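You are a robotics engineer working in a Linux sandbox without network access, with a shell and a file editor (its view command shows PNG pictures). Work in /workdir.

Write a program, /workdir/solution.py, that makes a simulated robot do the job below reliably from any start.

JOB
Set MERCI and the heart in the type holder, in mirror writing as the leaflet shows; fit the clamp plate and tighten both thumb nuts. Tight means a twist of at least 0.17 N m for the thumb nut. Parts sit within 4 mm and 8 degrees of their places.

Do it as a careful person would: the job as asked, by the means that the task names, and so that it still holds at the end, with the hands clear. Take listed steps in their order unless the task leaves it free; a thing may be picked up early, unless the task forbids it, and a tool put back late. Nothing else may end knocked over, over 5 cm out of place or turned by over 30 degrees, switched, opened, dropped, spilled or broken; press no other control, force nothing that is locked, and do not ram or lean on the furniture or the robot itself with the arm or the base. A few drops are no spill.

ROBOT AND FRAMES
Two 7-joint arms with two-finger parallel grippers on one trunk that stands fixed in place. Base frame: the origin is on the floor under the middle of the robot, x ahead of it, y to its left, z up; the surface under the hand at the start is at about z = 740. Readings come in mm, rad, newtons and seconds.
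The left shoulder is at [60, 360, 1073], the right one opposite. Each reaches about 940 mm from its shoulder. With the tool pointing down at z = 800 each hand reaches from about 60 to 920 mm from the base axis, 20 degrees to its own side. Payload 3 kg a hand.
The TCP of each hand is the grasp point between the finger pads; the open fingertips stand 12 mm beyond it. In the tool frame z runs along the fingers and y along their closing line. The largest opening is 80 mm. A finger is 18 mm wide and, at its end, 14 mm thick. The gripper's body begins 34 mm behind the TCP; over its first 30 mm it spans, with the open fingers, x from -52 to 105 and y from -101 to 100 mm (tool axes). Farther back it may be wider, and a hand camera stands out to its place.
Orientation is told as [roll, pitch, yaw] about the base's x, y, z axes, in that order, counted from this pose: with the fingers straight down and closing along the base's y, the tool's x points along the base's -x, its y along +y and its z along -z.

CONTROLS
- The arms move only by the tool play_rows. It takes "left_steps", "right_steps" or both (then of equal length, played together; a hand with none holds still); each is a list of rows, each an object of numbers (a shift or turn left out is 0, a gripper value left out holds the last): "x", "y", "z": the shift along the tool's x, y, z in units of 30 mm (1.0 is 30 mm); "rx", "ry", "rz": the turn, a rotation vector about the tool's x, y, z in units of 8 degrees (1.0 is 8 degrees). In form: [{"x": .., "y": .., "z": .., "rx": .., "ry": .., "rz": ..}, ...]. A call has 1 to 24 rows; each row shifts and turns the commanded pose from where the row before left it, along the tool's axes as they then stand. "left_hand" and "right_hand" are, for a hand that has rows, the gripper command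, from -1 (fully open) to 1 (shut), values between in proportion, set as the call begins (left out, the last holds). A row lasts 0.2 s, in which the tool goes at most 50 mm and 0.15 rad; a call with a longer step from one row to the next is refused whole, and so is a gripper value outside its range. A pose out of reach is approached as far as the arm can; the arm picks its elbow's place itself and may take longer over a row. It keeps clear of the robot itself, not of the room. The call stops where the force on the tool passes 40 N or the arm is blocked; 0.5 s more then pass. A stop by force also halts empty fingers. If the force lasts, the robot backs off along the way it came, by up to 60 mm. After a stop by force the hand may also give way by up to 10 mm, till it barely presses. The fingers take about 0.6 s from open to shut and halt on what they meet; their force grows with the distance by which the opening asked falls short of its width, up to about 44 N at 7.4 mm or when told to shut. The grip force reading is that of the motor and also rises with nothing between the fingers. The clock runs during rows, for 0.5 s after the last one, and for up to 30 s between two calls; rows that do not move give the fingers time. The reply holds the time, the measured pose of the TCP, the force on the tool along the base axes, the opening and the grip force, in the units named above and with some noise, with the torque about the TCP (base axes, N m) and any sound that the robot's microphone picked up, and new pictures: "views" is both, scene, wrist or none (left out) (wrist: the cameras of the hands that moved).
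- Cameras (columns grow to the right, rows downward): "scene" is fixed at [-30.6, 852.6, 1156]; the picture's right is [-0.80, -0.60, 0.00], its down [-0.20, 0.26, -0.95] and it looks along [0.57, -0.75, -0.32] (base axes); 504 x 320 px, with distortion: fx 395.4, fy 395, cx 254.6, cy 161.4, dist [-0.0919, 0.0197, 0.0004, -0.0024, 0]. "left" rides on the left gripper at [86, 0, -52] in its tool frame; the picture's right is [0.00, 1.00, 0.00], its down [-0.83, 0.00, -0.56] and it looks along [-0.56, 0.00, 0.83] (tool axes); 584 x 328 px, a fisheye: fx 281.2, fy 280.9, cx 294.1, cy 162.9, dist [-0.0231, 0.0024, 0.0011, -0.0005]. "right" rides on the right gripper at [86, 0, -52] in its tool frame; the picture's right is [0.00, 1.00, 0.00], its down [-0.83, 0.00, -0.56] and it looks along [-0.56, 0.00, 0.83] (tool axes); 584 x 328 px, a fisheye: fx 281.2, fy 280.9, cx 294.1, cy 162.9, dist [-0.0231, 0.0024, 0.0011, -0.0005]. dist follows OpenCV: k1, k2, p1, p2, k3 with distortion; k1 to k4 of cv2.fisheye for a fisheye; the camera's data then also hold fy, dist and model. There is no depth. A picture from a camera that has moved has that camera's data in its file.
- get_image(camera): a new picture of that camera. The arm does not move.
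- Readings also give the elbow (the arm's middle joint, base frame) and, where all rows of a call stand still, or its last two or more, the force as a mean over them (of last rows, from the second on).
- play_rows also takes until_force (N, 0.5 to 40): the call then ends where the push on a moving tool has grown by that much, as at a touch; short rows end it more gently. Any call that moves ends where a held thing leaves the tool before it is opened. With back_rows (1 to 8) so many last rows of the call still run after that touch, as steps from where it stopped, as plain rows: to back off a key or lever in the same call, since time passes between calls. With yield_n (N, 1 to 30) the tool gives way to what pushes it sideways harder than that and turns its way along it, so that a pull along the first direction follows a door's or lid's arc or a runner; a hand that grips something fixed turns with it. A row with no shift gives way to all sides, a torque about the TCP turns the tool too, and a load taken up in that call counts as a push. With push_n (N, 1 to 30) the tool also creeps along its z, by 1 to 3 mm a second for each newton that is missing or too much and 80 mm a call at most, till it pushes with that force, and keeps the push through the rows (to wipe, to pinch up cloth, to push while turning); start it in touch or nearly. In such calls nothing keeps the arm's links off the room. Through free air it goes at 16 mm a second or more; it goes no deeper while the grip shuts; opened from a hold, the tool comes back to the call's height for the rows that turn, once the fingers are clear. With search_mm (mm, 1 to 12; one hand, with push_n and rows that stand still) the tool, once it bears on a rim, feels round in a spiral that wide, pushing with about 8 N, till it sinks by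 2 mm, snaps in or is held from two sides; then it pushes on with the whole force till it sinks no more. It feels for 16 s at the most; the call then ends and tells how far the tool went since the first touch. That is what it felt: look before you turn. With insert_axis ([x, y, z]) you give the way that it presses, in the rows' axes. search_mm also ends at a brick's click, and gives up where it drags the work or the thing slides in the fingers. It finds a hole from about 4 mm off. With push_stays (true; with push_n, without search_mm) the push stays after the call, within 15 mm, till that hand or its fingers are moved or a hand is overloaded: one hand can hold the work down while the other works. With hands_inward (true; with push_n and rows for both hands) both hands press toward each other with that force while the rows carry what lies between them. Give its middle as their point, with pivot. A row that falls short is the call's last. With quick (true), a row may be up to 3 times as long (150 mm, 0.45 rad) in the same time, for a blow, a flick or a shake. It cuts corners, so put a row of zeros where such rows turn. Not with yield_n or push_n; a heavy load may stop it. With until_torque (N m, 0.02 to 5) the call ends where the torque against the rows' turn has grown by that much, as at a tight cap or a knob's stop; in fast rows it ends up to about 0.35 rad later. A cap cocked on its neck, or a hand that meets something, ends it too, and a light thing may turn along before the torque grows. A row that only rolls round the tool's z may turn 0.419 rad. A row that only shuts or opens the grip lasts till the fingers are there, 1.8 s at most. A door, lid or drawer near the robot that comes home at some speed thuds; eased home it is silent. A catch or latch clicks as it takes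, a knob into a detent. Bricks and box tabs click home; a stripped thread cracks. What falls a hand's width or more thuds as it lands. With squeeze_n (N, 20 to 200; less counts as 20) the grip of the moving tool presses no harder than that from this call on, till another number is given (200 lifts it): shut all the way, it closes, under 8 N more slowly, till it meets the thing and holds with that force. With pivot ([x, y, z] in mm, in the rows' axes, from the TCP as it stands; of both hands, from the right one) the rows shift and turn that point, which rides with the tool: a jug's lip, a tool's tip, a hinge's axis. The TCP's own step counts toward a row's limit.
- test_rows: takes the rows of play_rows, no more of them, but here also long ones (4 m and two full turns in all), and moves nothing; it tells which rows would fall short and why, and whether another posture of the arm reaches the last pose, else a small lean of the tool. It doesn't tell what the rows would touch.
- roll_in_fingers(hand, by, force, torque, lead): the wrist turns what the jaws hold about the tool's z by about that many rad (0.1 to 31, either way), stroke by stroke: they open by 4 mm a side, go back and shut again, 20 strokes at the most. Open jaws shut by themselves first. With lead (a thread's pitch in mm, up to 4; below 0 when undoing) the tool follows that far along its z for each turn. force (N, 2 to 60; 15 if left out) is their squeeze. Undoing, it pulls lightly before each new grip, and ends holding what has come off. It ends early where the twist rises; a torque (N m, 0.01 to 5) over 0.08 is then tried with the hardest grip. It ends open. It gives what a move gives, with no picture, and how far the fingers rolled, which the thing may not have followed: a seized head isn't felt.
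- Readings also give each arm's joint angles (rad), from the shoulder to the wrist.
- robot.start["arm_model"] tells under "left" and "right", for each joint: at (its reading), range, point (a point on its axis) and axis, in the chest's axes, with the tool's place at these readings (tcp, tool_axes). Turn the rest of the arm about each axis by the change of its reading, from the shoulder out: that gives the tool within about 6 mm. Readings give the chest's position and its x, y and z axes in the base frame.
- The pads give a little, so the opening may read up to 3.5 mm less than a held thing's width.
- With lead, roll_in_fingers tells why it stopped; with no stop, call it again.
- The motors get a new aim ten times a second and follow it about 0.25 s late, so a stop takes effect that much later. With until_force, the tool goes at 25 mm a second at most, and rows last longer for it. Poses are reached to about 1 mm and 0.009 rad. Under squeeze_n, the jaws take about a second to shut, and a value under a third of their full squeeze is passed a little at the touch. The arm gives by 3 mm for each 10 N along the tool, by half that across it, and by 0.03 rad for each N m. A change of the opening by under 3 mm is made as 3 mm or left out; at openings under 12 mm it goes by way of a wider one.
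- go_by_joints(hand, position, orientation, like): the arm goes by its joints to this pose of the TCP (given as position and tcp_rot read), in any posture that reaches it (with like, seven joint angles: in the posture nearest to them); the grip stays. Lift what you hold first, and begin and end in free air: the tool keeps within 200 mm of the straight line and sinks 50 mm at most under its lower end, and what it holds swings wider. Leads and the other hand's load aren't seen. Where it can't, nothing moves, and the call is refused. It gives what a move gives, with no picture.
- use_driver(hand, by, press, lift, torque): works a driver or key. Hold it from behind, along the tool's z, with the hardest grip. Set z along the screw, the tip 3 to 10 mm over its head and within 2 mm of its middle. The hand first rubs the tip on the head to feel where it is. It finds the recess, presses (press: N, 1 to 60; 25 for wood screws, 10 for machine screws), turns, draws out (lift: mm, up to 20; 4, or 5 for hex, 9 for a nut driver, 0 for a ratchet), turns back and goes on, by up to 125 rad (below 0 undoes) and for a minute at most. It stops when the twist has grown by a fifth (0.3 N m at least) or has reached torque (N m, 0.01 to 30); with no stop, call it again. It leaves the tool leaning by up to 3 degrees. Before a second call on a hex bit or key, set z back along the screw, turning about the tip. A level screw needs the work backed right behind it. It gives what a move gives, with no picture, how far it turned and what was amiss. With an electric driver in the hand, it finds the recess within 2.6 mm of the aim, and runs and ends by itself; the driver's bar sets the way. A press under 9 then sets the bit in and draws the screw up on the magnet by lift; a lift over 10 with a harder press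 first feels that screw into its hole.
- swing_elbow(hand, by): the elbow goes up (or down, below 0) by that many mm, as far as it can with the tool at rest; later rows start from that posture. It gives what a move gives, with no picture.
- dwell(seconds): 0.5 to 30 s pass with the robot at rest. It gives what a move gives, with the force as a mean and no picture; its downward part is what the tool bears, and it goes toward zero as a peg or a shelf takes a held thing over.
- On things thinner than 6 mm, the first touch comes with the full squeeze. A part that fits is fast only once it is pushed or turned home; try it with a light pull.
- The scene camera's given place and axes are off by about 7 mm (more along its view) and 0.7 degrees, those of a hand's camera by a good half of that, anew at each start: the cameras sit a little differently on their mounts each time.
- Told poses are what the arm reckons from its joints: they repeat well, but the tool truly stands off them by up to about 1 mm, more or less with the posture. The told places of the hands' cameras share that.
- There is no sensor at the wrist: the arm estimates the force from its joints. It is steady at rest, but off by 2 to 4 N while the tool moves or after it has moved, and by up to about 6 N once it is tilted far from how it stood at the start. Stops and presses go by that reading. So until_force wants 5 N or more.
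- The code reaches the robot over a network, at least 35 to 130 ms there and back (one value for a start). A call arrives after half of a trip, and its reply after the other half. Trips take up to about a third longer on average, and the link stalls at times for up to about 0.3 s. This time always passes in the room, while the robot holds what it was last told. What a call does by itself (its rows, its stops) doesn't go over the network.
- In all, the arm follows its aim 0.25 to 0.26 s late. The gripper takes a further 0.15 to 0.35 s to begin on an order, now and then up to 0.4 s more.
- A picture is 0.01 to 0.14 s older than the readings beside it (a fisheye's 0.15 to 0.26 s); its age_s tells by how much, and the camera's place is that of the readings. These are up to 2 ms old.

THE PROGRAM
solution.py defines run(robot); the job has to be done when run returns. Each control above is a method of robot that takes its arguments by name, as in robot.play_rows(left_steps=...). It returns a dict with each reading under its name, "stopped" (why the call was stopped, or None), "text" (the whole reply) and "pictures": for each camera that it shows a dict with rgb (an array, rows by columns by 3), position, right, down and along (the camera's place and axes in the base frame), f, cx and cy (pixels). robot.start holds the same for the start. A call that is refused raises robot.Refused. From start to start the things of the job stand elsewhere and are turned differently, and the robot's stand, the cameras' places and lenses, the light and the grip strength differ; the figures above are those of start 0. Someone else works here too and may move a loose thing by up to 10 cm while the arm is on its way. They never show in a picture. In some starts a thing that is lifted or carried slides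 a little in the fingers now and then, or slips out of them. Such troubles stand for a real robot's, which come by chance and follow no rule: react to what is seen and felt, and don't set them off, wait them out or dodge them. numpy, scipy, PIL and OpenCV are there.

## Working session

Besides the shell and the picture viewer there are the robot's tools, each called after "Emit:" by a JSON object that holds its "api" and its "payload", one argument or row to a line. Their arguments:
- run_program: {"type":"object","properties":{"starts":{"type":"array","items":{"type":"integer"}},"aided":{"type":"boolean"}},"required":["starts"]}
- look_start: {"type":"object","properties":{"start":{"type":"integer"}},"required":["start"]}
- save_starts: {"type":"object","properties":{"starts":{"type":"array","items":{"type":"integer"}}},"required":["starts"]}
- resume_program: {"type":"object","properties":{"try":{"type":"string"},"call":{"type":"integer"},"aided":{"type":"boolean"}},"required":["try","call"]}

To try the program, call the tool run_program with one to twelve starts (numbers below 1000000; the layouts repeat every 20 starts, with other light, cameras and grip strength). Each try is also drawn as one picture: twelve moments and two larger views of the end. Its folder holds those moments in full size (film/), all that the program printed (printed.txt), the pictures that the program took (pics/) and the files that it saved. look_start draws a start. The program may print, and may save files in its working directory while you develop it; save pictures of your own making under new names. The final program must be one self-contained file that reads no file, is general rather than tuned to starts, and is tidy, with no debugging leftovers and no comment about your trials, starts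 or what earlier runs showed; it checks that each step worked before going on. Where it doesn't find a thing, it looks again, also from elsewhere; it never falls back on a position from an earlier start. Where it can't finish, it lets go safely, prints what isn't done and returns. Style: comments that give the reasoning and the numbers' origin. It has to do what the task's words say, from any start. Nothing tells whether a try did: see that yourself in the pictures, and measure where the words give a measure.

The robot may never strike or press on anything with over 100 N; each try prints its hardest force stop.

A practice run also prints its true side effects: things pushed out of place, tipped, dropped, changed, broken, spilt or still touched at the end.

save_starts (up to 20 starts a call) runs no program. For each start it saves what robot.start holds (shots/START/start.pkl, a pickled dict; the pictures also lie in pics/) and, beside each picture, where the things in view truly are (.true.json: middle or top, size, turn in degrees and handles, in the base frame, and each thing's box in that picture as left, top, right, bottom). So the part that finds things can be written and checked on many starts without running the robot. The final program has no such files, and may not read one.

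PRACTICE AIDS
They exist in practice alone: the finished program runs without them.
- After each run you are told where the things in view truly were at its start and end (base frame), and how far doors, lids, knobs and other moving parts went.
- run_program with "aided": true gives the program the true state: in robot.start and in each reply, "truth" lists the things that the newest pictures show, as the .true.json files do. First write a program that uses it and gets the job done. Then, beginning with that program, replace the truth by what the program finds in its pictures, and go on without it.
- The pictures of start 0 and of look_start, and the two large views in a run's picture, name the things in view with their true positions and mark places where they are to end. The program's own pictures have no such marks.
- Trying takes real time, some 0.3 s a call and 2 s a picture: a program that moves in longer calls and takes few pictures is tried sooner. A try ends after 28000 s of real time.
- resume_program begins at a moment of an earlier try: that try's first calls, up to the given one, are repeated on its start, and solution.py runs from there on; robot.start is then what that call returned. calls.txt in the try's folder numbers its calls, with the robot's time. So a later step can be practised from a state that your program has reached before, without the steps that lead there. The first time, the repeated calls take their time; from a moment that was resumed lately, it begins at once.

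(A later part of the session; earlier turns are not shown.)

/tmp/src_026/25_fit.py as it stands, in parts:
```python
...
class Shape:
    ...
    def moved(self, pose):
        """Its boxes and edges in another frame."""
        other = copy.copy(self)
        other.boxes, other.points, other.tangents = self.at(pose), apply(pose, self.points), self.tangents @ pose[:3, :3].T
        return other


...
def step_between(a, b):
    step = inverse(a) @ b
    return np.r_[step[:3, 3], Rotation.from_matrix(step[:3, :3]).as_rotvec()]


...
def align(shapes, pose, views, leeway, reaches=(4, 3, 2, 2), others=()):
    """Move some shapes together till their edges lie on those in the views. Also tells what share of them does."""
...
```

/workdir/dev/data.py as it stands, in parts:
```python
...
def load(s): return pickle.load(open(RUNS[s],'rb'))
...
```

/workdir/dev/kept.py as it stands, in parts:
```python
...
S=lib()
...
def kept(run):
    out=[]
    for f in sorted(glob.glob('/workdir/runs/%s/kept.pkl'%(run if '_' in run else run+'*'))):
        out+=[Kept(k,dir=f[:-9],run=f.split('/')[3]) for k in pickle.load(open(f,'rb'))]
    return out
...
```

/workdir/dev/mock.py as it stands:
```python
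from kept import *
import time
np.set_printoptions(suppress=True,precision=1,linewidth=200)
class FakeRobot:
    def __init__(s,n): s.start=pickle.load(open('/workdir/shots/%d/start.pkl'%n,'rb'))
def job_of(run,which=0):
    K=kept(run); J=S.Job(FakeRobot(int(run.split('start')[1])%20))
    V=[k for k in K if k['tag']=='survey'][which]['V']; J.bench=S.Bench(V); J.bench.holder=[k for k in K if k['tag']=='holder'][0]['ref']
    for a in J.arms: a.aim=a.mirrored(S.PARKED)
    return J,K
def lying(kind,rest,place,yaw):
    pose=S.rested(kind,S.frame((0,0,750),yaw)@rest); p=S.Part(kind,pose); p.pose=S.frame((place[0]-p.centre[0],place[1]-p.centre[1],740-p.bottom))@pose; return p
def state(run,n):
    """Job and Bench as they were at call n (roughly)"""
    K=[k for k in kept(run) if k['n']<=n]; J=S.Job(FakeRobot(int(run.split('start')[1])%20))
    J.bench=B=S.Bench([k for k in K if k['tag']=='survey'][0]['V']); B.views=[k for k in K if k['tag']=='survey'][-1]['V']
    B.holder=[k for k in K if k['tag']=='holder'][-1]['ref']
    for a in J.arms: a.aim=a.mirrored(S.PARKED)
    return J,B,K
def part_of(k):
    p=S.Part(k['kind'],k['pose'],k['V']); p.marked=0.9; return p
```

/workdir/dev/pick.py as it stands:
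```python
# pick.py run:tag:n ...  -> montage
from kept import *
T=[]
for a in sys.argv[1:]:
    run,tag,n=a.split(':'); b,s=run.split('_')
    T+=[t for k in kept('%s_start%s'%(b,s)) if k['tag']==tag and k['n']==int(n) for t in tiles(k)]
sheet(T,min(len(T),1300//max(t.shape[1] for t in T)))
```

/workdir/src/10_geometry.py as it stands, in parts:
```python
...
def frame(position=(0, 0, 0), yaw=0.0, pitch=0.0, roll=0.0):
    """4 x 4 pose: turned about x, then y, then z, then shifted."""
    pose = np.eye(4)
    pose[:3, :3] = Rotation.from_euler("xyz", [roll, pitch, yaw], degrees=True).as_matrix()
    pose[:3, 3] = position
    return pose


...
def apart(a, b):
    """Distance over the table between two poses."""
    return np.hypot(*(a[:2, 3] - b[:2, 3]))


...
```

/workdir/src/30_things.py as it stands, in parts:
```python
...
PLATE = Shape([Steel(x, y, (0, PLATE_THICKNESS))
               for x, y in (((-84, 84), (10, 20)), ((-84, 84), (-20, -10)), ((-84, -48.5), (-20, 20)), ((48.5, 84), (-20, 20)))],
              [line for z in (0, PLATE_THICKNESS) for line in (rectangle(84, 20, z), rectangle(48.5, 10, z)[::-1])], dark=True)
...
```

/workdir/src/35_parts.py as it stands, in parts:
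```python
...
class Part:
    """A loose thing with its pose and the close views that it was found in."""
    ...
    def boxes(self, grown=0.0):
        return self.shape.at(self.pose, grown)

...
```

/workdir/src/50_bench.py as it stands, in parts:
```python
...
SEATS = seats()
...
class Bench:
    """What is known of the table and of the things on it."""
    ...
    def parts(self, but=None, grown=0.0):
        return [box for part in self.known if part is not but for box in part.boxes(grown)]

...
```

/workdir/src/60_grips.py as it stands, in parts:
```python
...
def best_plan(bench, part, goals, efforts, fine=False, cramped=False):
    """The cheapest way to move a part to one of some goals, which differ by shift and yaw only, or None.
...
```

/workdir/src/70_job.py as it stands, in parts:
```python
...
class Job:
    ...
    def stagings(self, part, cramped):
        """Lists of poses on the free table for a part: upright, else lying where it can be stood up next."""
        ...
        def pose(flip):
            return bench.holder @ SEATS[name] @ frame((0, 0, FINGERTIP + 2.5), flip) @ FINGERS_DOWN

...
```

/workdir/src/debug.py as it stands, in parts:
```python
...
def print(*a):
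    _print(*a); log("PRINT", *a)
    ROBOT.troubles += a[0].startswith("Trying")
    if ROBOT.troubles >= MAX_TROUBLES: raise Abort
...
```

Emit:
{"api": "run_program", "payload": {
  "starts": [36,44,45,46,47,48,49,50,51,52],
  "aided": true
}}

```text
start 36: the program ran to its end; ended at 721 s after 440 calls; force stops 0; side effects: none; picture: runs/030_start36/film.png
truly, at the start (base frame, mm): type holder middle [516.0, -15.0, 757.0], turned -13.0 degrees; heart stamp middle [497.0, 140.0, 754.0], turned 64.0 degrees; letter i stamp middle [519.0, 382.0, 754.0], turned -160.0 degrees; letter c stamp middle [455.0, 346.0, 754.0], turned -38.0 degrees; letter r stamp middle [511.0, 289.0, 747.0], turned -157.0 degrees; letter e stamp middle [445.0, 111.0, 754.0], turned -66.0 degrees; letter m stamp middle [397.0, 156.0, 754.0], turned 12.0 degrees; clamp plate middle [542.0, -246.0, 756.0], turned -112.0 degrees; thumb nut middle [647.0, -107.0, 746.0], turned 93.0 degrees; thumb nut middle [703.0, -145.0, 746.0], turned -36.0 degrees; letter a stamp middle [567.0, 245.0, 760.0], turned -83.0 degrees; clamp rest middle [514.0, -234.0, 747.0], turned -112.0 degrees; type board middle [601.0, 223.0, 743.0], turned -83.0 degrees; letter l stamp middle [635.0, 202.0, 760.0], turned -83.0 degrees; leaflet middle [845.0, 72.0, 873.0], turned -88.0 degrees; small flower middle [468.0, 543.0, 758.0], turned -56.0 degrees
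truly, at the end (base frame, mm): type holder middle [516.0, -16.0, 757.0], turned -13.0 degrees; heart stamp middle [469.0, -57.0, 766.0], turned -13.0 degrees; letter i stamp middle [486.0, -61.0, 766.0], turned 167.0 degrees; letter c stamp middle [498.0, -64.0, 766.0], turned -13.0 degrees; letter r stamp middle [513.0, -68.0, 766.0], turned -13.0 degrees; letter e stamp middle [526.0, -71.0, 766.0], turned -13.0 degrees; letter m stamp middle [541.0, -74.0, 766.0], turned -13.0 degrees; clamp plate middle [505.0, -66.0, 762.0], turned 167.0 degrees; thumb nut middle [570.0, -81.0, 776.0], turned 97.0 degrees; thumb nut middle [438.0, -50.0, 776.0], turned -34.0 degrees; clamp rest middle [514.0, -234.0, 747.0], turned -112.0 degrees; letter l stamp middle [635.0, 202.0, 760.0], turned -83.0 degrees; letter a stamp middle [567.0, 245.0, 760.0], turned -83.0 degrees; type board middle [601.0, 223.0, 743.0], turned -83.0 degrees; small flower middle [467.0, 675.0, 758.0], turned -90.0 degrees; small flower middle [467.0, 609.0, 758.0], turned -73.0 degrees
Trying to set the stamp C: the left arm was stopped in row 4 (left hand): the held thing left the tool; the commanded pose is now the measured one.
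Trying to set the stamp heart: the left arm was stopped in row 4 (left hand): the held thing left the tool; the commanded pose is now the measured one.
Trying to fit the clamp plate: the right arm was stopped in row 3 (right hand): the held thing left the tool; the commanded pose is now the measured one.
ABORTED

start 44: the program did not end by itself; ended at 288 s after 159 calls; force stops 0; side effects: none; picture: runs/030_start44/film.png
truly, at the start (base frame, mm): type holder middle [463.0, 32.0, 757.0], turned -92.0 degrees; heart stamp middle [563.0, 159.0, 754.0], turned -125.0 degrees; letter i stamp middle [338.0, 53.0, 754.0], turned -115.0 degrees; letter c stamp middle [325.0, 255.0, 754.0], turned 89.0 degrees; letter r stamp middle [319.0, 191.0, 754.0], turned 171.0 degrees; letter e stamp middle [340.0, 10.0, 754.0], turned 136.0 degrees; letter m stamp middle [357.0, 432.0, 754.0], turned -18.0 degrees; clamp plate middle [386.0, -217.0, 756.0], turned -92.0 degrees; thumb nut middle [301.0, -133.0, 751.0], turned -47.0 degrees; thumb nut middle [495.0, -157.0, 746.0], turned -166.0 degrees; letter a stamp middle [424.0, 311.0, 760.0], turned -90.0 degrees; clamp rest middle [356.0, -217.0, 747.0], turned -92.0 degrees; letter l stamp middle [486.0, 259.0, 760.0], turned -90.0 degrees; type board middle [455.0, 285.0, 743.0], turned -90.0 degrees; small flower middle [434.0, 627.0, 758.0], turned -22.0 degrees; small flower middle [367.0, 593.0, 758.0], turned -56.0 degrees
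truly, at the end (base frame, mm): type holder middle [463.0, 32.0, 757.0], turned -92.0 degrees; heart stamp middle [563.0, 159.0, 754.0], turned -125.0 degrees; letter i stamp middle [338.0, 53.0, 754.0], turned -115.0 degrees; letter c stamp middle [325.0, 255.0, 754.0], turned 89.0 degrees; letter r stamp middle [319.0, 191.0, 754.0], turned 171.0 degrees; letter e stamp middle [355.0, -8.0, 746.0], turned -47.0 degrees; letter m stamp middle [410.0, -4.0, 767.0], turned -92.0 degrees; clamp plate middle [386.0, -217.0, 756.0], turned -92.0 degrees; thumb nut middle [301.0, -133.0, 751.0], turned -47.0 degrees; thumb nut middle [495.0, -157.0, 746.0], turned -166.0 degrees; clamp rest middle [356.0, -217.0, 747.0], turned -92.0 degrees; letter l stamp middle [486.0, 259.0, 760.0], turned -90.0 degrees; type board middle [455.0, 285.0, 743.0], turned -90.0 degrees; letter a stamp middle [424.0, 311.0, 760.0], turned -90.0 degrees; small flower middle [367.0, 659.0, 758.0], turned -73.0 degrees; small flower middle [367.0, 725.0, 758.0], turned -90.0 degrees
Trying to set the stamp E: the left arm was stopped in row 4 (left hand): the held thing left the tool; the commanded pose is now the measured one.

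start 45: the program ran to its end; ended at 478 s after 273 calls; force stops 0; side effects: none; picture: runs/030_start45/film.png
truly, at the start (base frame, mm): type holder middle [637.0, -139.0, 757.0], turned -3.0 degrees; heart stamp middle [603.0, 193.0, 760.0], turned -64.0 degrees; letter i stamp middle [618.0, 245.0, 754.0], turned 142.0 degrees; letter c stamp middle [790.0, 149.0, 754.0], turned 145.0 degrees; letter r stamp middle [511.0, -88.0, 754.0], turned 77.0 degrees; letter e stamp middle [654.0, 3.0, 757.0], turned -107.0 degrees; letter m stamp middle [480.0, 188.0, 754.0], turned -56.0 degrees; clamp plate middle [706.0, -389.0, 756.0], turned -105.0 degrees; thumb nut middle [544.0, -260.0, 746.0], turned 38.0 degrees; thumb nut middle [621.0, -450.0, 751.0], turned -80.0 degrees; letter a stamp middle [551.0, 114.0, 760.0], turned -91.0 degrees; letter l stamp middle [613.0, 62.0, 760.0], turned -91.0 degrees; type board middle [582.0, 88.0, 743.0], turned -91.0 degrees; clamp rest middle [677.0, -382.0, 747.0], turned -105.0 degrees; small flower middle [518.0, 393.0, 758.0], turned -56.0 degrees; small flower middle [584.0, 426.0, 758.0], turned -22.0 degrees
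truly, at the end (base frame, mm): type holder middle [640.0, -140.0, 757.0], turned -3.0 degrees; heart stamp middle [600.0, -188.0, 766.0], turned -4.0 degrees; letter i stamp middle [618.0, -190.0, 766.0], turned 178.0 degrees; letter c stamp middle [631.0, -190.0, 766.0], turned -3.0 degrees; letter r stamp middle [646.0, -191.0, 766.0], turned -3.0 degrees; letter e stamp middle [659.0, -192.0, 766.0], turned -3.0 degrees; letter m stamp middle [675.0, -193.0, 766.0], turned -3.0 degrees; clamp plate middle [638.0, -191.0, 762.0], turned 177.0 degrees; thumb nut middle [569.0, -187.0, 776.0], turned 31.0 degrees; thumb nut middle [705.0, -195.0, 776.0], turned -73.0 degrees; clamp rest middle [678.0, -380.0, 747.0], turned -105.0 degrees; letter l stamp middle [613.0, 62.0, 760.0], turned -91.0 degrees; type board middle [582.0, 88.0, 743.0], turned -91.0 degrees; leaflet middle [879.0, -120.0, 873.0], turned -90.0 degrees; letter a stamp middle [551.0, 114.0, 760.0], turned -91.0 degrees; small flower middle [517.0, 525.0, 758.0], turned -90.0 degrees
ABORTED

start 46: the program ran to its end; ended at 517 s after 310 calls; force stops 0; side effects: none; picture: runs/030_start46/film.png
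truly, at the start (base frame, mm): type holder middle [412.0, -98.0, 757.0], turned -108.0 degrees; heart stamp middle [409.0, 118.0, 760.0], turned -112.0 degrees; letter i stamp middle [299.0, 159.0, 754.0], turned 60.0 degrees; letter c stamp middle [335.0, 89.0, 754.0], turned 18.0 degrees; letter r stamp middle [491.0, 227.0, 760.0], turned 101.0 degrees; letter e stamp middle [583.0, -11.0, 754.0], turned 120.0 degrees; letter m stamp middle [554.0, 299.0, 754.0], turned 119.0 degrees; clamp plate middle [513.0, -375.0, 756.0], turned -67.0 degrees; thumb nut middle [355.0, -280.0, 746.0], turned 128.0 degrees; thumb nut middle [562.0, -240.0, 746.0], turned 1.0 degrees; leaflet middle [740.0, -149.0, 873.0], turned -84.0 degrees; letter l stamp middle [486.0, 109.0, 760.0], turned -90.0 degrees; letter a stamp middle [424.0, 161.0, 760.0], turned -90.0 degrees; type board middle [455.0, 135.0, 743.0], turned -90.0 degrees; small flower middle [434.0, 477.0, 758.0], turned -22.0 degrees; twine reel middle [860.0, 250.0, 770.0], turned -20.0 degrees
truly, at the end (base frame, mm): type holder middle [411.0, -98.0, 757.0], turned -107.0 degrees; heart stamp middle [374.0, -48.0, 766.0], turned -107.0 degrees; letter i stamp middle [369.0, -65.0, 766.0], turned 73.0 degrees; letter c stamp middle [365.0, -77.0, 766.0], turned -107.0 degrees; letter r stamp middle [361.0, -92.0, 766.0], turned -107.0 degrees; letter e stamp middle [357.0, -104.0, 766.0], turned -107.0 degrees; letter m stamp middle [352.0, -119.0, 766.0], turned -107.0 degrees; clamp plate middle [363.0, -84.0, 762.0], turned 73.0 degrees; thumb nut middle [383.0, -18.0, 776.0], turned 127.0 degrees; thumb nut middle [343.0, -148.0, 776.0], turned -3.0 degrees; letter l stamp middle [486.0, 109.0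, 760.0], turned -90.0 degrees; type board middle [455.0, 135.0, 743.0], turned -90.0 degrees; leaflet middle [740.0, -149.0, 873.0], turned -84.0 degrees; clamp rest middle [485.0, -387.0, 747.0], turned -67.0 degrees; small peg board middle [400.0, 510.0, 750.0], turned -90.0 degrees
Trying to set the stamp E: the fingers met something on their way to the E.
ABORTED

start 47: the program ran to its end; ended at 948 s after 491 calls; force stops 0; side effects: none; picture: runs/030_start47/film.png
truly, at the start (base frame, mm): type holder middle [316.0, -73.0, 757.0], turned -86.0 degrees; heart stamp middle [517.0, 184.0, 754.0], turned 6.0 degrees; letter i stamp middle [441.0, 305.0, 745.0], turned 141.0 degrees; letter c stamp middle [465.0, 55.0, 754.0], turned 103.0 degrees; letter r stamp middle [481.0, -115.0, 754.0], turned 81.0 degrees; letter e stamp middle [276.0, 131.0, 760.0], turned -140.0 degrees; letter m stamp middle [492.0, 123.0, 754.0], turned -63.0 degrees; clamp plate middle [372.0, -304.0, 756.0], turned -69.0 degrees; thumb nut middle [524.0, -258.0, 746.0], turned -52.0 degrees; thumb nut middle [286.0, -348.0, 750.0], turned 100.0 degrees; leaflet middle [686.0, -111.0, 873.0], turned -94.0 degrees; twine reel middle [810.0, 300.0, 770.0], turned -20.0 degrees; clamp rest middle [344.0, -315.0, 747.0], turned -69.0 degrees; twine reel middle [820.0, 420.0, 770.0], turned -60.0 degrees; letter l stamp middle [365.0, 189.0, 760.0], turned -101.0 degrees
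truly, at the end (base frame, mm): type holder middle [312.0, -72.0, 757.0], turned -82.0 degrees; heart stamp middle [257.0, -44.0, 766.0], turned -82.0 degrees; letter i stamp middle [259.0, -60.0, 766.0], turned -82.0 degrees; letter c stamp middle [261.0, -73.0, 766.0], turned -82.0 degrees; letter r stamp middle [263.0, -88.0, 766.0], turned -82.0 degrees; letter e stamp middle [265.0, -101.0, 766.0], turned -82.0 degrees; letter m stamp middle [267.0, -116.0, 766.0], turned -82.0 degrees; clamp plate middle [262.0, -79.0, 762.0], turned 98.0 degrees; thumb nut middle [252.0, -11.0, 776.0], turned 114.0 degrees; thumb nut middle [271.0, -146.0, 776.0], turned 69.0 degrees; type board middle [340.0, 221.0, 743.0], turned -101.0 degrees; clamp rest middle [344.0, -319.0, 747.0], turned -69.0 degrees; end knob middle [378.0, -687.0, 755.0], turned -90.0 degrees; small bead middle [378.0, -633.0, 754.0], turned -90.0 degrees; new bead middle [378.0, -741.0, 757.0], turned -90.0 degrees; cracked bead middle [432.0, -687.0, 757.0], turned -90.0 degrees
Trying to set the stamp I: the left arm was stopped in row 4 (left hand): the held thing left the tool; the commanded pose is now the measured one.
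Trying to put thumb nut 2 on its stud: the nut does not sit right.
ABORTED

start 48: the program ran to its end; ended at 418 s after 245 calls; force stops 0; side effects: none; picture: runs/030_start48/film.png
truly, at the start (base frame, mm): type holder middle [486.0, -122.0, 757.0], turned 78.0 degrees; heart stamp middle [407.0, 131.0, 754.0], turned -68.0 degrees; letter i stamp middle [461.0, 128.0, 754.0], turned 86.0 degrees; letter c stamp middle [659.0, 61.0, 754.0], turned -33.0 degrees; letter r stamp middle [632.0, -44.0, 754.0], turned -152.0 degrees; letter e stamp middle [430.0, 181.0, 754.0], turned -5.0 degrees; letter m stamp middle [664.0, 122.0, 754.0], turned -103.0 degrees; clamp plate middle [650.0, -347.0, 756.0], turned -87.0 degrees; thumb nut middle [505.0, -297.0, 746.0], turned 173.0 degrees; thumb nut middle [572.0, -419.0, 751.0], turned 106.0 degrees; letter a stamp middle [524.0, 161.0, 760.0], turned -90.0 degrees; letter l stamp middle [586.0, 109.0, 760.0], turned -90.0 degrees; type board middle [555.0, 135.0, 743.0], turned -90.0 degrees; clamp rest middle [620.0, -348.0, 747.0], turned -87.0 degrees; small flower middle [468.0, 443.0, 758.0], turned -56.0 degrees; small flower middle [534.0, 476.0, 758.0], turned -22.0 degrees
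truly, at the end (base frame, mm): type holder middle [487.0, -121.0, 757.0], turned 78.0 degrees; heart stamp middle [529.0, -165.0, 766.0], turned 78.0 degrees; letter i stamp middle [533.0, -150.0, 766.0], turned 78.0 degrees; letter c stamp middle [535.0, -137.0, 766.0], turned 78.0 degrees; letter r stamp middle [539.0, -122.0, 766.0], turned 78.0 degrees; letter e stamp middle [541.0, -109.0, 766.0], turned 78.0 degrees; letter m stamp middle [544.0, -94.0, 766.0], turned 78.0 degrees; clamp plate middle [537.0, -131.0, 762.0], turned -102.0 degrees; thumb nut middle [523.0, -198.0, 776.0], turned 178.0 degrees; thumb nut middle [550.0, -65.0, 776.0], turned 109.0 degrees; clamp rest middle [620.0, -348.0, 747.0], turned -87.0 degrees; letter l stamp middle [586.0, 109.0, 760.0], turned -90.0 degrees; leaflet middle [847.0, -67.0, 873.0], turned -102.0 degrees; type board middle [555.0, 135.0, 743.0], turned -90.0 degrees; letter a stamp middle [524.0, 161.0, 760.0], turned -90.0 degrees; small bead middle [528.0, -629.0, 754.0], turned -90.0 degrees
ABORTED

start 49: the program ran to its end; ended at 798 s after 487 calls; force stops 0; side effects: none; picture: runs/030_start49/film.png
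truly, at the start (base frame, mm): type holder middle [485.0, 63.0, 757.0], turned -176.0 degrees; heart stamp middle [614.0, 191.0, 754.0], turned -3.0 degrees; letter i stamp middle [375.0, 267.0, 754.0], turned 3.0 degrees; letter c stamp middle [532.0, 284.0, 760.0], turned -146.0 degrees; letter r stamp middle [379.0, 396.0, 754.0], turned -149.0 degrees; letter e stamp middle [455.0, 415.0, 760.0], turned -77.0 degrees; letter m stamp middle [597.0, 413.0, 754.0], turned -75.0 degrees; clamp plate middle [525.0, -137.0, 756.0], turned -93.0 degrees; thumb nut middle [405.0, -282.0, 746.0], turned -103.0 degrees; thumb nut middle [623.0, -168.0, 746.0], turned -172.0 degrees; letter a stamp middle [467.0, 366.0, 760.0], turned -88.0 degrees; letter l stamp middle [530.0, 316.0, 760.0], turned -88.0 degrees; type board middle [498.0, 341.0, 743.0], turned -88.0 degrees; clamp rest middle [495.0, -136.0, 747.0], turned -93.0 degrees; small flower middle [417.0, 643.0, 758.0], turned -56.0 degrees; small flower middle [484.0, 677.0, 758.0], turned -22.0 degrees
truly, at the end (base frame, mm): type holder middle [484.0, 59.0, 757.0], turned -179.0 degrees; heart stamp middle [520.0, 110.0, 766.0], turned -179.0 degrees; letter i stamp middle [502.0, 110.0, 766.0], turned 1.0 degrees; letter c stamp middle [489.0, 110.0, 766.0], turned -179.0 degrees; letter r stamp middle [474.0, 109.0, 766.0], turned -179.0 degrees; letter e stamp middle [461.0, 109.0, 766.0], turned -179.0 degrees; letter m stamp middle [445.0, 108.0, 766.0], turned -179.0 degrees; clamp plate middle [483.0, 110.0, 762.0], turned -179.0 degrees; thumb nut middle [415.0, 108.0, 776.0], turned -96.0 degrees; thumb nut middle [551.0, 110.0, 776.0], turned 178.0 degrees; letter l stamp middle [530.0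, 316.0, 760.0], turned -88.0 degrees; type board middle [498.0, 341.0, 743.0], turned -88.0 degrees; clamp rest middle [495.0, -136.0, 747.0], turned -93.0 degrees; letter a stamp middle [467.0, 366.0, 760.0], turned -88.0 degrees; leaflet middle [773.0, 147.0, 873.0], turned -94.0 degrees; small flower middle [417.0, 643.0, 758.0], turned -56.0 degrees
Trying to set the stamp C: the left arm was stopped in row 3 (left hand): the held thing left the tool; the commanded pose is now the measured one.
Trying to set the stamp C: the right arm was stopped in row 4 (right hand): the held thing left the tool; the commanded pose is now the measured one.
Trying to put thumb nut 1 on its stud: the right arm was stopped in row 4 (right hand): the held thing left the tool; the commanded pose is now the measured one.
Trying to put thumb nut 2 on its stud: the right arm did not get where it was sent.
ABORTED

start 50: the program ran to its end; ended at 557 s after 308 calls; force stops 0; side effects: none; picture: runs/030_start50/film.png
truly, at the start (base frame, mm): type holder middle [424.0, 84.0, 757.0], turned -162.0 degrees; heart stamp middle [565.0, 393.0, 754.0], turned 73.0 degrees; letter i stamp middle [395.0, 211.0, 754.0], turned -43.0 degrees; letter c stamp middle [517.0, 220.0, 754.0], turned -30.0 degrees; letter r stamp middle [301.0, 355.0, 754.0], turned 80.0 degrees; letter e stamp middle [494.0, 306.0, 754.0], turned 79.0 degrees; letter m stamp middle [283.0, 258.0, 754.0], turned 48.0 degrees; clamp plate middle [413.0, -131.0, 756.0], turned -94.0 degrees; thumb nut middle [511.0, -81.0, 746.0], turned -180.0 degrees; thumb nut middle [252.0, -229.0, 746.0], turned -43.0 degrees; letter a stamp middle [374.0, 361.0, 760.0], turned -90.0 degrees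; leaflet middle [716.0, 91.0, 873.0], turned -110.0 degrees; type board middle [405.0, 335.0, 743.0], turned -90.0 degrees; letter l stamp middle [436.0, 309.0, 760.0], turned -90.0 degrees; small flower middle [317.0, 643.0, 758.0], turned -56.0 degrees; clamp rest middle [383.0, -129.0, 747.0], turned -94.0 degrees
truly, at the end (base frame, mm): type holder middle [419.0, 88.0, 757.0], turned -164.0 degrees; heart stamp middle [439.0, 146.0, 766.0], turned -164.0 degrees; letter i stamp middle [424.0, 142.0, 766.0], turned 16.0 degrees; letter c stamp middle [411.0, 138.0, 766.0], turned -164.0 degrees; letter r stamp middle [397.0, 134.0, 766.0], turned -164.0 degrees; letter e stamp middle [384.0, 130.0, 766.0], turned -164.0 degrees; letter m stamp middle [369.0, 126.0, 766.0], turned -164.0 degrees; clamp plate middle [406.0, 137.0, 762.0], turned -164.0 degrees; thumb nut middle [340.0, 118.0, 776.0], turned -177.0 degrees; thumb nut middle [471.0, 155.0, 776.0], turned -55.0 degrees; letter l stamp middle [436.0, 309.0, 760.0], turned -90.0 degrees; type board middle [405.0, 335.0, 743.0], turned -90.0 degrees; letter a stamp middle [374.0, 361.0, 760.0], turned -90.0 degrees; leaflet middle [716.0, 91.0, 873.0], turned -110.0 degrees; clamp rest middle [383.0, -129.0, 747.0], turned -94.0 degrees; keychain bar middle [415.0, -720.0, 814.0], turned -90.0 degrees
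Trying to set the stamp M: the fingers met something on their way to the M.
ABORTED

start 51: the program ran to its end; ended at 459 s after 254 calls; force stops 0; side effects: none; picture: runs/030_start51/film.png
truly, at the start (base frame, mm): type holder middle [559.0, 84.0, 757.0], turned 12.0 degrees; heart stamp middle [387.0, 122.0, 754.0], turned -39.0 degrees; letter i stamp middle [360.0, -11.0, 754.0], turned -54.0 degrees; letter c stamp middle [584.0, 335.0, 754.0], turned 89.0 degrees; letter r stamp middle [386.0, 320.0, 754.0], turned 37.0 degrees; letter e stamp middle [467.0, 281.0, 760.0], turned 172.0 degrees; letter m stamp middle [641.0, 408.0, 754.0], turned 166.0 degrees; clamp plate middle [593.0, -164.0, 756.0], turned -86.0 degrees; thumb nut middle [412.0, -42.0, 746.0], turned 142.0 degrees; thumb nut middle [552.0, -266.0, 750.0], turned 90.0 degrees; clamp rest middle [563.0, -167.0, 747.0], turned -86.0 degrees; letter a stamp middle [455.0, 331.0, 760.0], turned -87.0 degrees; letter l stamp middle [520.0, 282.0, 760.0], turned -87.0 degrees; type board middle [488.0, 306.0, 743.0], turned -87.0 degrees; leaflet middle [804.0, 87.0, 873.0], turned -85.0 degrees; small flower middle [418.0, 643.0, 758.0], turned -56.0 degrees
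truly, at the end (base frame, mm): type holder middle [559.0, 84.0, 757.0], turned 12.0 degrees; heart stamp middle [534.0, 27.0, 766.0], turned 12.0 degrees; letter i stamp middle [551.0, 30.0, 766.0], turned 12.0 degrees; letter c stamp middle [564.0, 33.0, 766.0], turned 12.0 degrees; letter r stamp middle [579.0, 36.0, 766.0], turned 12.0 degrees; letter e stamp middle [592.0, 39.0, 766.0], turned 12.0 degrees; letter m stamp middle [607.0, 42.0, 766.0], turned 12.0 degrees; clamp plate middle [571.0, 34.0, 762.0], turned -168.0 degrees; thumb nut middle [503.0, 20.0, 776.0], turned 142.0 degrees; thumb nut middle [636.0, 48.0, 776.0], turned 164.0 degrees; clamp rest middle [563.0, -166.0, 747.0], turned -86.0 degrees; letter l stamp middle [520.0, 282.0, 760.0], turned -87.0 degrees; type board middle [488.0, 306.0, 743.0], turned -87.0 degrees; leaflet middle [804.0, 87.0, 873.0], turned -85.0 degrees; letter a stamp middle [455.0, 331.0, 760.0], turned -87.0 degrees
ABORTED

start 52: the program ran to its end; ended at 971 s after 567 calls; force stops 0; side effects: none; picture: runs/030_start52/film.png
truly, at the start (base frame, mm): type holder middle [332.0, 72.0, 757.0], turned 93.0 degrees; heart stamp middle [390.0, 432.0, 754.0], turned -30.0 degrees; letter i stamp middle [298.0, 269.0, 754.0], turned -37.0 degrees; letter c stamp middle [555.0, 238.0, 754.0], turned -112.0 degrees; letter r stamp middle [453.0, 41.0, 754.0], turned -8.0 degrees; letter e stamp middle [384.0, 479.0, 754.0], turned -156.0 degrees; letter m stamp middle [247.0, -71.0, 754.0], turned 126.0 degrees; clamp plate middle [434.0, -133.0, 756.0], turned -85.0 degrees; thumb nut middle [271.0, -213.0, 746.0], turned -8.0 degrees; thumb nut middle [521.0, -242.0, 746.0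], turned 161.0 degrees; leaflet middle [685.0, -66.0, 873.0], turned -96.0 degrees; letter l stamp middle [436.0, 259.0, 760.0], turned -90.0 degrees; twine reel middle [810.0, 400.0, 770.0], turned -20.0 degrees; type board middle [405.0, 285.0, 743.0], turned -90.0 degrees; letter a stamp middle [374.0, 311.0, 760.0], turned -90.0 degrees; clamp rest middle [404.0, -136.0, 747.0], turned -85.0 degrees
truly, at the end (base frame, mm): type holder middle [324.0, 73.0, 757.0], turned 92.0 degrees; heart stamp middle [376.0, 39.0, 766.0], turned 92.0 degrees; letter i stamp middle [376.0, 55.0, 766.0], turned -88.0 degrees; letter c stamp middle [375.0, 68.0, 766.0], turned 92.0 degrees; letter r stamp middle [374.0, 83.0, 766.0], turned 92.0 degrees; letter e stamp middle [374.0, 96.0, 766.0], turned 92.0 degrees; letter m stamp middle [373.0, 112.0, 766.0], turned 92.0 degrees; clamp plate middle [375.0, 74.0, 762.0], turned -88.0 degrees; thumb nut middle [373.0, 142.0, 776.0], turned -13.0 degrees; thumb nut middle [377.0, 6.0, 776.0], turned -153.0 degrees; clamp rest middle [404.0, -136.0, 747.0], turned -85.0 degrees; letter l stamp middle [436.0, 259.0, 760.0], turned -90.0 degrees; type board middle [405.0, 285.0, 743.0], turned -90.0 degrees; leaflet middle [685.0, -66.0, 873.0], turned -96.0 degrees; letter a stamp middle [374.0, 311.0, 760.0], turned -90.0 degrees; small flower middle [317.0, 659.0, 758.0], turned -73.0 degrees
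Trying to set the stamp R: the fingers met something on their way to the R.
Trying to set the stamp C: the left arm was stopped in row 4 (left hand): the held thing left the tool; the commanded pose is now the measured one.
Trying to set the stamp C: the left arm was stopped in row 4 (left hand): the held thing left the tool; the commanded pose is now the measured one.
Trying to set the stamp heart: the heart did not go in.
Trying to set the stamp heart: the heart does not sit right.
ABORTED
```

```bash
cd /workdir/runs; ls 030_start44; cat 030_start44/printed.txt | tail; tail -8 030_start44/log.txt | cut -c1-200; tail -4 030_start44/calls.txt; grep -h -B2 "bump" 030*/log.txt | cut -c1-170; grep -h "real time" 030*/log.txt
```

```text
calls.txt
film
film.png
log.txt
pics
printed.txt
solution.py
Trying to set the stamp E: the left arm was stopped in row 4 (left hand): the held thing left the tool; the commanded pose is now the measured one.
 114   218 PRINT Trying to set the stamp E: the left arm was stopped in row 4 (left hand): the held thing left the tool; the commanded pose is now the measured one.
 119   228 unwind left [340.1 669.9 1120.1 20.0 -0.1 0.0] [-16.0 -5.6 6.6 23.8 3.5 12.4 -7.9]
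 150   267 find holder 0.83 0.98 [411.0 33.9 740.0] -92.37
 150   267 in place M 0.00 0.89 [-0.2 -0.0 0.0 0.0 0.0 0.0]
 150   267 in place E 0.00 0.15 [-10.8 1.3 -0.0 -0.0 -0.0 -3.3]
 156   281 swing right [360.4 -16.7 807.6 120.0 -15.0 0.0] [297.1 -383.9 1295.9] [170.5 -233.2 1352.8]
 159   288 examine [349.0 -8.0 750.0] E True 0.83 0.70 0.89 [353.4 -7.1 746.0] 147.65 90.00
 159   288 STEP set the stamp E
156 280.6 s play_rows
157 282.8 s swing_elbow
158 283.3 s test_rows
159 288.1 s play_rows
 121   215 swing left [339.9 669.8 1120.3 20.0 0.0 0.0] [-120.7 573.1 1242.1] [21.5 317.2 1394.5]
 126   223 last look E True 0.86 0.93 0.93 [-0.5 -0.1 0.0 -0.0 -0.0 1.6]
 129   228 bump [2.7 -0.5 0.8 0.0 -0.2 0.1] [0.3 -1.6 0.3]
--
  89   169 plan M {'fine': True} right [282.2 257.6 770.3 228.3 -0.0 -0.0] [378.8 123.0 782.2 18.1 0.0 -0.0] [-1.0 0.0 30.2]
  92   177 last look M True 0.89 0.92 0.94 [-0.4 0.2 -0.0 0.0 -0.0 -1.6]
  94   180 bump [-0.4 0.3 2.5 0.2 0.3 0.0] [0.4 0.1 -1.6]
--
 145   261 plan R {'fine': True} right [450.0 41.0 766.8 -7.0 0.0 -0.0] [382.8 74.8 778.7 93.6 0.0 0.0] [-3.5 0.0 26.8]
 150   271 last look R True 0.88 0.89 0.93 [0.4 0.0 0.0 0.0 0.0 -3.3]
 153   276 bump [-2.6 1.5 1.0 0.1 -0.0 0.2] [-0.3 -0.3 1.2]
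 440   720 real time 752.68 in calls 572.19 MB 471
 273   478 real time 563.53 in calls 399.06 MB 448
 310   517 real time 605.02 in calls 436.06 MB 477
 491   948 real time 981.47 in calls 800.58 MB 477
 245   418 real time 501.03 in calls 355.25 MB 403
 487   798 real time 814.71 in calls 695.41 MB 472
 308   557 real time 620.01 in calls 523.06 MB 464
 254   459 real time 533.90 in calls 377.04 MB 439
 567   971 real time 935.96 in calls 747.17 MB 481
```

```bash
cd /workdir/dev; cat > t62.py <<'E'
from mock import *
import cProfile,pstats,resource
J,B,K=state('028_start24',100)
for k in K:
    if k['tag'] in('examine','plate') and k['kind'] not in ('E','M'): B.loose.append(part_of(k))
B.holder=S.frame((411,33.9,740),-92.37); B.fitted['M']=S.Part('M',B.holder@S.SEATS['M'])
for side in (90,-90):
  for yaw in (-47,133):
    p=lying('E',S.frame(pitch=side),(353.4,-7.1),yaw); p.marked=0.9; B.loose.append(p)
    t0=time.time(); print(side,yaw,p.pose[:3,2],S.best_plan(B,p,[B.holder@S.SEATS['E']],J.efforts,fine=True),round(time.time()-t0,1),flush=True)
    for cramped in (False,True):
        for goals in J.stagings(p,cramped):
            t1=time.time(); plan=S.best_plan(B,p,goals,J.efforts,cramped=cramped); print('  ',cramped,len(goals),bool(plan),round(t1-t0,1),round(time.time()-t1,1),flush=True); t0=time.time()
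            if plan: break
        if plan: break
    B.loose.remove(p)
E
timeout 500 python t62.py
```

```text
90 -47 [ 0.7 -0.7  0. ] None 0.0
   False 120 False 1.1 0.1
   False 120 False 0.0 0.2
   False 120 False 0.0 0.0
   False 120 False 0.0 0.0
   False 120 False 0.0 0.0
   False 35 True 10.4 0.6
90 133 [-0.7  0.7  0. ] None 0.0
   False 120 False 0.9 0.0
   False 120 True 0.0 0.2
-90 -47 [-0.7  0.7  0. ] None 0.0
   False 120 False 0.9 0.1
   False 120 False 0.0 0.0
   False 120 False 0.0 0.0
   False 120 True 0.0 0.2
-90 133 [ 0.7 -0.7  0. ] None 0.0
   False 120 False 0.9 0.0
   False 120 False 0.0 0.0
   False 120 False 0.0 0.0
   False 120 False 0.0 0.1
   False 120 False 0.0 0.0
   False 35 True 10.9 0.6
```

```bash
free -m; cat /sys/fs/cgroup/memory.max /sys/fs/cgroup/memory.peak /sys/fs/cgroup/memory.events 2>/dev/null; dmesg 2>/dev/null | tail -5; ls -la --time-style=full-iso /workdir/runs/030_start44/{log.txt,calls.txt,film.png,printed.txt} /workdir/runs/030_start4[35]/{log.txt,film.png} 2>/dev/null; ps aux --sort=-rss | head -5 | cut -c1-200; df -h /workdir /tmp | cat
```

```text
               total        used        free      shared  buff/cache   available
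Mem:            3984         329        3499          13         381        3655
Swap:              0           0           0
-rw-r--r-- 1 agent agent    3339 1970-01-01 00:00:00.000000000 +0000 /workdir/runs/030_start44/calls.txt
-rw-r--r-- 1 agent agent 1537594 1970-01-01 00:00:00.000000000 +0000 /workdir/runs/030_start44/film.png
-rw-r--r-- 1 agent agent    3318 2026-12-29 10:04:53.187516122 +0000 /workdir/runs/030_start44/log.txt
-rw-r--r-- 1 agent agent     148 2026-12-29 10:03:52.664061091 +0000 /workdir/runs/030_start44/printed.txt
-rw-r--r-- 1 agent agent 1533573 1970-01-01 00:00:00.000000000 +0000 /workdir/runs/030_start45/film.png
-rw-r--r-- 1 agent agent    8396 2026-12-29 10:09:27.955526164 +0000 /workdir/runs/030_start45/log.txt
USER       PID %CPU %MEM    VSZ   RSS TTY      STAT START   TIME COMMAND
root         1  0.4  0.3  66648 14468 ?        S<Ll Dec28   3:10 /process_api --firecracker-init --addr 0.0.0.0:2024 --max-ws-buffer-size 32768 --block-local-connections --log-vsock-port 5002 --contro
agent    15682  0.0  0.1   7112  4224 ?        R    10:17   0:00 ps aux --sort=-rss
agent      435  0.0  0.0   6264  3716 ?        Ss   Dec28   0:00 bash /dev/fd/3
Filesystem      Size  Used Avail Use% Mounted on
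/dev/vda        252G  4.2G   77G   6% /
/dev/vda        252G  4.2G   77G   6% /
```

```bash
cd /workdir/dev; grep -A22 "STEP put thumb nut 1" ../runs/030_start47/log.txt | grep "holder\|press\|place\|search" | cut -c1-150; grep -h " holder 0" ../runs/0[23]*/log.txt | awk '{gsub(/[\[\]]/,""); if (($5>3.5||$5<-3.5)) print}' | tail -30; python pick.py 030_47:holder:367 030_47:holder:374 030_52:holder:484  030_52:holder:414
```

```text
 345   629 holder 0.85 [1.4 0.6 -0.0 0.0 0.0 0.1]
 348   634 press nut 4.00 2.47 [-0.4 -0.4 2.5] [0.9 0.1 0.2]
 349   651 search None ['the left tool went since the first touch: [0.6, -0.3, -9.2]', 'chest position: [-0.1, -0.1, 1073.0]', 'chest axes: [[1.0, 0.0
 350   652 press nut 4.00 -8.53 [0.0 -0.3 -8.5] [-1.6 2.3 0.9]
 352   655 holder 0.78 [0.3 -2.6 -0.0 0.0 0.0 1.6]
 352   655 in place nut 1 0.42 0.00 [-0.2 0.8 3.4 -0.0 -0.0 0.0]
 166   296 holder 0.90 5.5 -0.3 -0.0 -0.0 0.0 0.3
 417   688 holder 0.66 8.6 0.4 -0.0 0.0 -0.0 0.1
 427   704 holder 0.78 -9.3 -0.4 -0.0 0.0 0.0 0.1
 337   589 holder 0.92 -3.9 -0.7 -0.0 0.0 0.0 0.1
 367   688 holder 0.45 -11.6 -1.9 -0.0 -0.0 -0.0 0.7
 374   701 holder 0.65 -4.0 1.5 -0.0 -0.0 -0.0 1.2
 334   564 holder 0.90 3.6 0.5 -0.0 -0.0 -0.0 0.2
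 484   833 holder 0.93 -8.9 0.6 -0.0 -0.0 0.0 0.1
```

View /workdir/pics/m1.png

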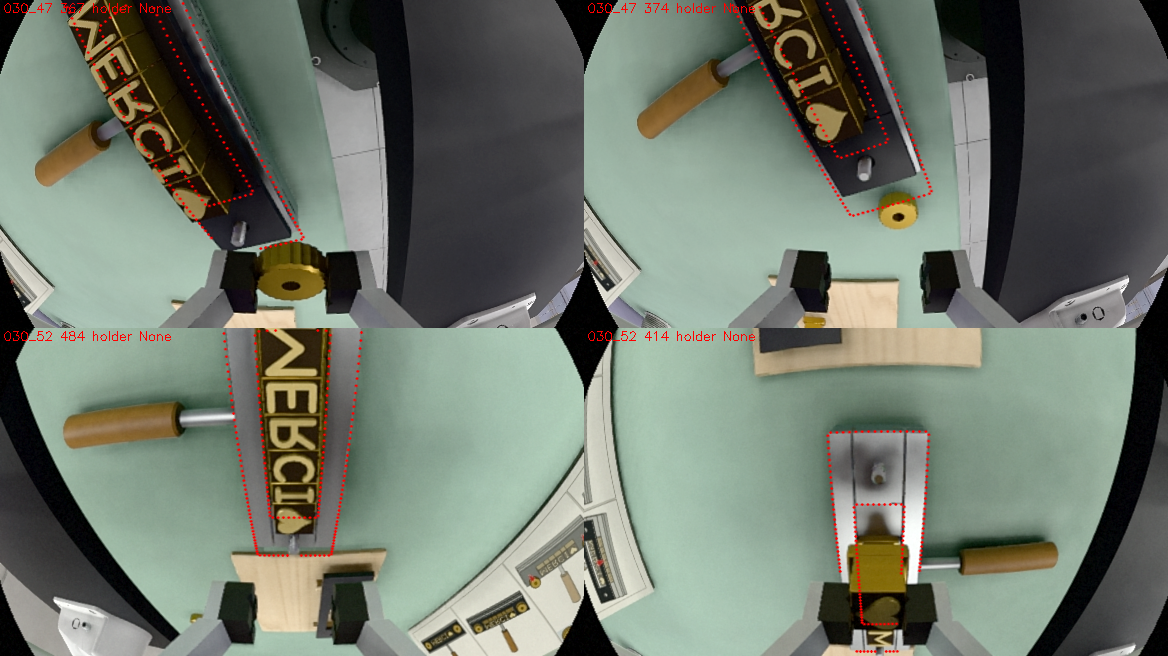

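```bash
cd /workdir/dev; cat > t63.py <<'E'
from mock import *
rows=[]
for run in ('028','029','030'):
    prev=None; hold=None
    for k in kept(run):
        if k['tag']=='hold': hold=k
        if k['tag']!='holder': continue
        before,prev=prev,k
        if before is None or before['run']!=k['run'] or len(k['views'])!=1: continue
        V=k['V']; T={t['name']:t for t in V[0].truth or []}
        if 'type holder' not in T: continue
        t=T['type holder']; true=S.frame((*t['centre'][:2],740),t['yaw'])@S.frame((0,-50.7,0))
        if S.apart(true,before['ref'])>14: continue
        B=S.Bench.__new__(S.Bench); B.holder=before['ref']; B.loose=[]; B.fitted={}
        for name,q in T.items():
            if 'stamp' in name and abs(q['centre'][2]-766)<1.5:
                kind='heart' if 'heart' in name else name.split()[1].upper()
                if kind in S.SEATS: B.fitted[kind]=S.Part(kind,B.holder@S.SEATS[kind])
        plated='clamp plate' in T and abs(T['clamp plate']['centre'][2]-762)<1.5 and np.hypot(*(T['clamp plate']['centre']-true[:3,3])[:2])<5
        hidden=B.parts()+[S.Part('nut',B.holder@S.SEATS[n]@S.frame((0,0,6))).boxes(1)[i] for n in S.NUTS for i in range(4) if any('nut' in q['name'] and np.hypot(*(q['centre']-(true@S.SEATS[n])[:3,3])[:2])<5 and q['centre'][2]<778 for q in V[0].truth)]
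        if hold and hold['n']==k['n'] and hold['run']==k['run']: hidden+=S.Part(hold['kind'],hold['pose']).boxes(1.0)
        plate=S.PLATE.moved(S.SEATS['plate']); out=[]
        for reaches in ((12,8,5,3,2),(4,3,2),(7,5,3,2)):
            pose,share=S.align([S.HOLDER]+plated*[plate],B.holder,V,S.ON_LEVEL,reaches,hidden)
            out.append((share,S.step_between(true,pose)))
        rows.append((k['run'],k['n'],plated,S.step_between(true,before['ref']),out))
pickle.dump(rows,open('/tmp/h.pkl','wb'))
E
python t63.py; cat > t64.py <<'E'
import pickle,numpy as np
rows=pickle.load(open('/tmp/h.pkl','rb')); print(len(rows))
def err(s): return max(abs(s[0]),abs(s[1]),abs(s[5])*70)
def stat(name,f):
    e=np.array([err(f(r)) for r in rows]); print(name,np.round(np.percentile(e,[50,90,99]),1),(e>3).sum(),[(r[0][4:],r[1],round(x,1)) for r,x in zip(rows,e) if x>3][:7])
stat('prior',lambda r:r[3])
for i in range(3): stat(i,lambda r:r[4][i][1])
for b in (0,0.02,0.05,0.1):
    stat(('mix',b),lambda r:max([(r[4][0][0],r[4][0][1]),(r[4][1][0]+b,r[4][1][1])],key=lambda x:x[0])[1])
E
python t64.py
```

```text
Traceback (most recent call last):
  File "/workdir/dev/t63.py", line 24, in <module>
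    pose,share=S.align([S.HOLDER]+plated*[plate],B.holder,V,S.ON_LEVEL,reaches,hidden)
                                  ~~~~~~^~~~~~~~
TypeError: can't multiply sequence by non-int of type 'numpy.bool'
Traceback (most recent call last):
  File "/workdir/dev/t64.py", line 2, in <module>
    rows=pickle.load(open('/tmp/h.pkl','rb')); print(len(rows))
                     ~~~~^^^^^^^^^^^^^^^^^^^
FileNotFoundError: [Errno 2] No such file or directory: '/tmp/h.pkl'
```

```bash
cd /workdir/dev; sed -i 's/+plated\*\[plate\]/+int(plated)*[plate]/' t63.py; python t63.py; python t64.py
```

```text
503
prior [0.8 1.8 4.9] 10 [('start25', 441, np.float64(4.7)), ('start40', 452, np.float64(3.2)), ('start41', 284, np.float64(6.4)), ('start41', 337, np.float64(4.9)), ('start43', 103, np.float64(3.1)), ('start47', 352, np.float64(5.7)), ('start47', 367, np.float64(5.8))]
0 [0.8 1.8 3.1] 6 [('start40', 450, np.float64(3.2)), ('start43', 94, np.float64(3.1)), ('start47', 352, np.float64(5.8)), ('start47', 367, np.float64(9.1)), ('start47', 374, np.float64(13.8)), ('start52', 484, np.float64(9.2))]
1 [0.8 1.8 4.7] 8 [('start41', 284, np.float64(4.8)), ('start41', 337, np.float64(5.6)), ('start43', 94, np.float64(3.1)), ('start47', 352, np.float64(5.8)), ('start47', 367, np.float64(7.2)), ('start47', 374, np.float64(6.4)), ('start50', 293, np.float64(5.5))]
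2 [0.8 1.8 3.1] 6 [('start40', 450, np.float64(3.2)), ('start43', 94, np.float64(3.1)), ('start47', 352, np.float64(5.8)), ('start47', 374, np.float64(6.7)), ('start52', 484, np.float64(4.5)), ('start52', 567, np.float64(4.5))]
('mix', 0) [0.8 1.7 2.9] 4 [('start43', 94, np.float64(3.1)), ('start47', 352, np.float64(5.8)), ('start47', 367, np.float64(9.1)), ('start47', 374, np.float64(13.8))]
('mix', 0.02) [0.8 1.7 2.9] 4 [('start43', 94, np.float64(3.1)), ('start47', 352, np.float64(5.8)), ('start47', 367, np.float64(9.1)), ('start47', 374, np.float64(6.4))]
('mix', 0.05) [0.8 1.7 2.9] 4 [('start43', 94, np.float64(3.1)), ('start47', 352, np.float64(5.8)), ('start47', 367, np.float64(9.1)), ('start47', 374, np.float64(6.4))]
('mix', 0.1) [0.8 1.7 3. ] 5 [('start41', 337, np.float64(5.6)), ('start43', 94, np.float64(3.1)), ('start47', 352, np.float64(5.8)), ('start47', 367, np.float64(7.2)), ('start47', 374, np.float64(6.4))]
```

```bash
cd /workdir/dev; cat >> t64.py <<'E'
for b in (0,0.01,0.02,0.04):
    stat(('mix3',b),lambda r:max([(r[4][0][0],r[4][0][1]),(r[4][1][0]+2*b,r[4][1][1]),(r[4][2][0]+b,r[4][2][1])],key=lambda x:x[0])[1])
for r in rows:
    if (r[0][4:],r[1]) in (('start47',352),('start47',367),('start47',374),('start52',484),('start52',567),('start41',284),('start41',337),('start50',293)): print(r[0],r[1],np.round(r[3][[0,1,5]]*[1,1,57],1),[(round(s,2),*np.round(e[[0,1,5]]*[1,1,57],1).tolist()) for s,e in r[4]])
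E
python t64.py | tail -12 | sed 's/np.float64//g'; python pick.py 030_47:holder:345 030_47:holder:352
```

```text
('mix3', 0) [0.8 1.8 3. ] 5 [('start43', 94, (3.1)), ('start47', 352, (5.8)), ('start47', 367, (9.1)), ('start47', 374, (6.7)), ('start52', 484, (4.5))]
('mix3', 0.01) [0.8 1.7 3. ] 5 [('start43', 94, (3.1)), ('start47', 352, (5.8)), ('start47', 367, (9.1)), ('start47', 374, (6.7)), ('start52', 484, (4.5))]
('mix3', 0.02) [0.8 1.7 2.9] 4 [('start43', 94, (3.1)), ('start47', 352, (5.8)), ('start47', 367, (9.1)), ('start47', 374, (6.7))]
('mix3', 0.04) [0.8 1.7 2.9] 4 [('start43', 94, (3.1)), ('start47', 352, (5.8)), ('start47', 367, (7.2)), ('start47', 374, (6.7))]
029_start41 284 [-2.6 -6.4 -2. ] [((0.72), -1.6, -1.4, -0.7), ((0.33), -1.7, -4.8, -0.6), ((0.41), -1.6, -2.3, -1.4)]
029_start41 337 [ 4.9 -0.7  0. ] [((0.92), 0.9, -1.7, 0.2), ((0.86), 5.6, -1.6, 0.2), ((0.92), 0.9, -1.7, 0.2)]
030_start47 352 [ 5.7  3.3 -2.2] [((0.81), 5.8, 0.9, -0.3), ((0.81), 5.8, 1.0, -0.5), ((0.8), 5.8, 0.9, -0.3)]
030_start47 367 [ 5.8  1.  -0.7] [((0.44), -9.1, -0.7, -0.0), ((0.36), 7.2, 0.5, -0.0), ((0.39), 1.0, 0.5, 0.1)]
030_start47 374 [-7.6  0.5 -1. ] [((0.61), -13.8, -0.1, 0.3), ((0.6), -6.4, -0.1, 0.2), ((0.64), -6.7, -0.1, 0.2)]
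030_start50 293 [0.3 5.3 2.5] [((0.75), 0.0, 1.1, -0.4), ((0.26), 0.1, 5.5, 3.6), ((0.32), -0.0, 2.9, 1.7)]
030_start52 484 [ 1.1 -0.4  0. ] [((0.92), -9.2, -0.0, 0.1), ((0.94), 0.4, -0.0, 0.1), ((0.95), -4.5, -0.0, 0.1)]
030_start52 567 [-0.5 -4.7  0.9] [((0.83), -1.5, -0.4, 0.4), ((0.31), -0.4, -3.1, 2.3), ((0.24), -0.7, -0.6, 3.7)]
```

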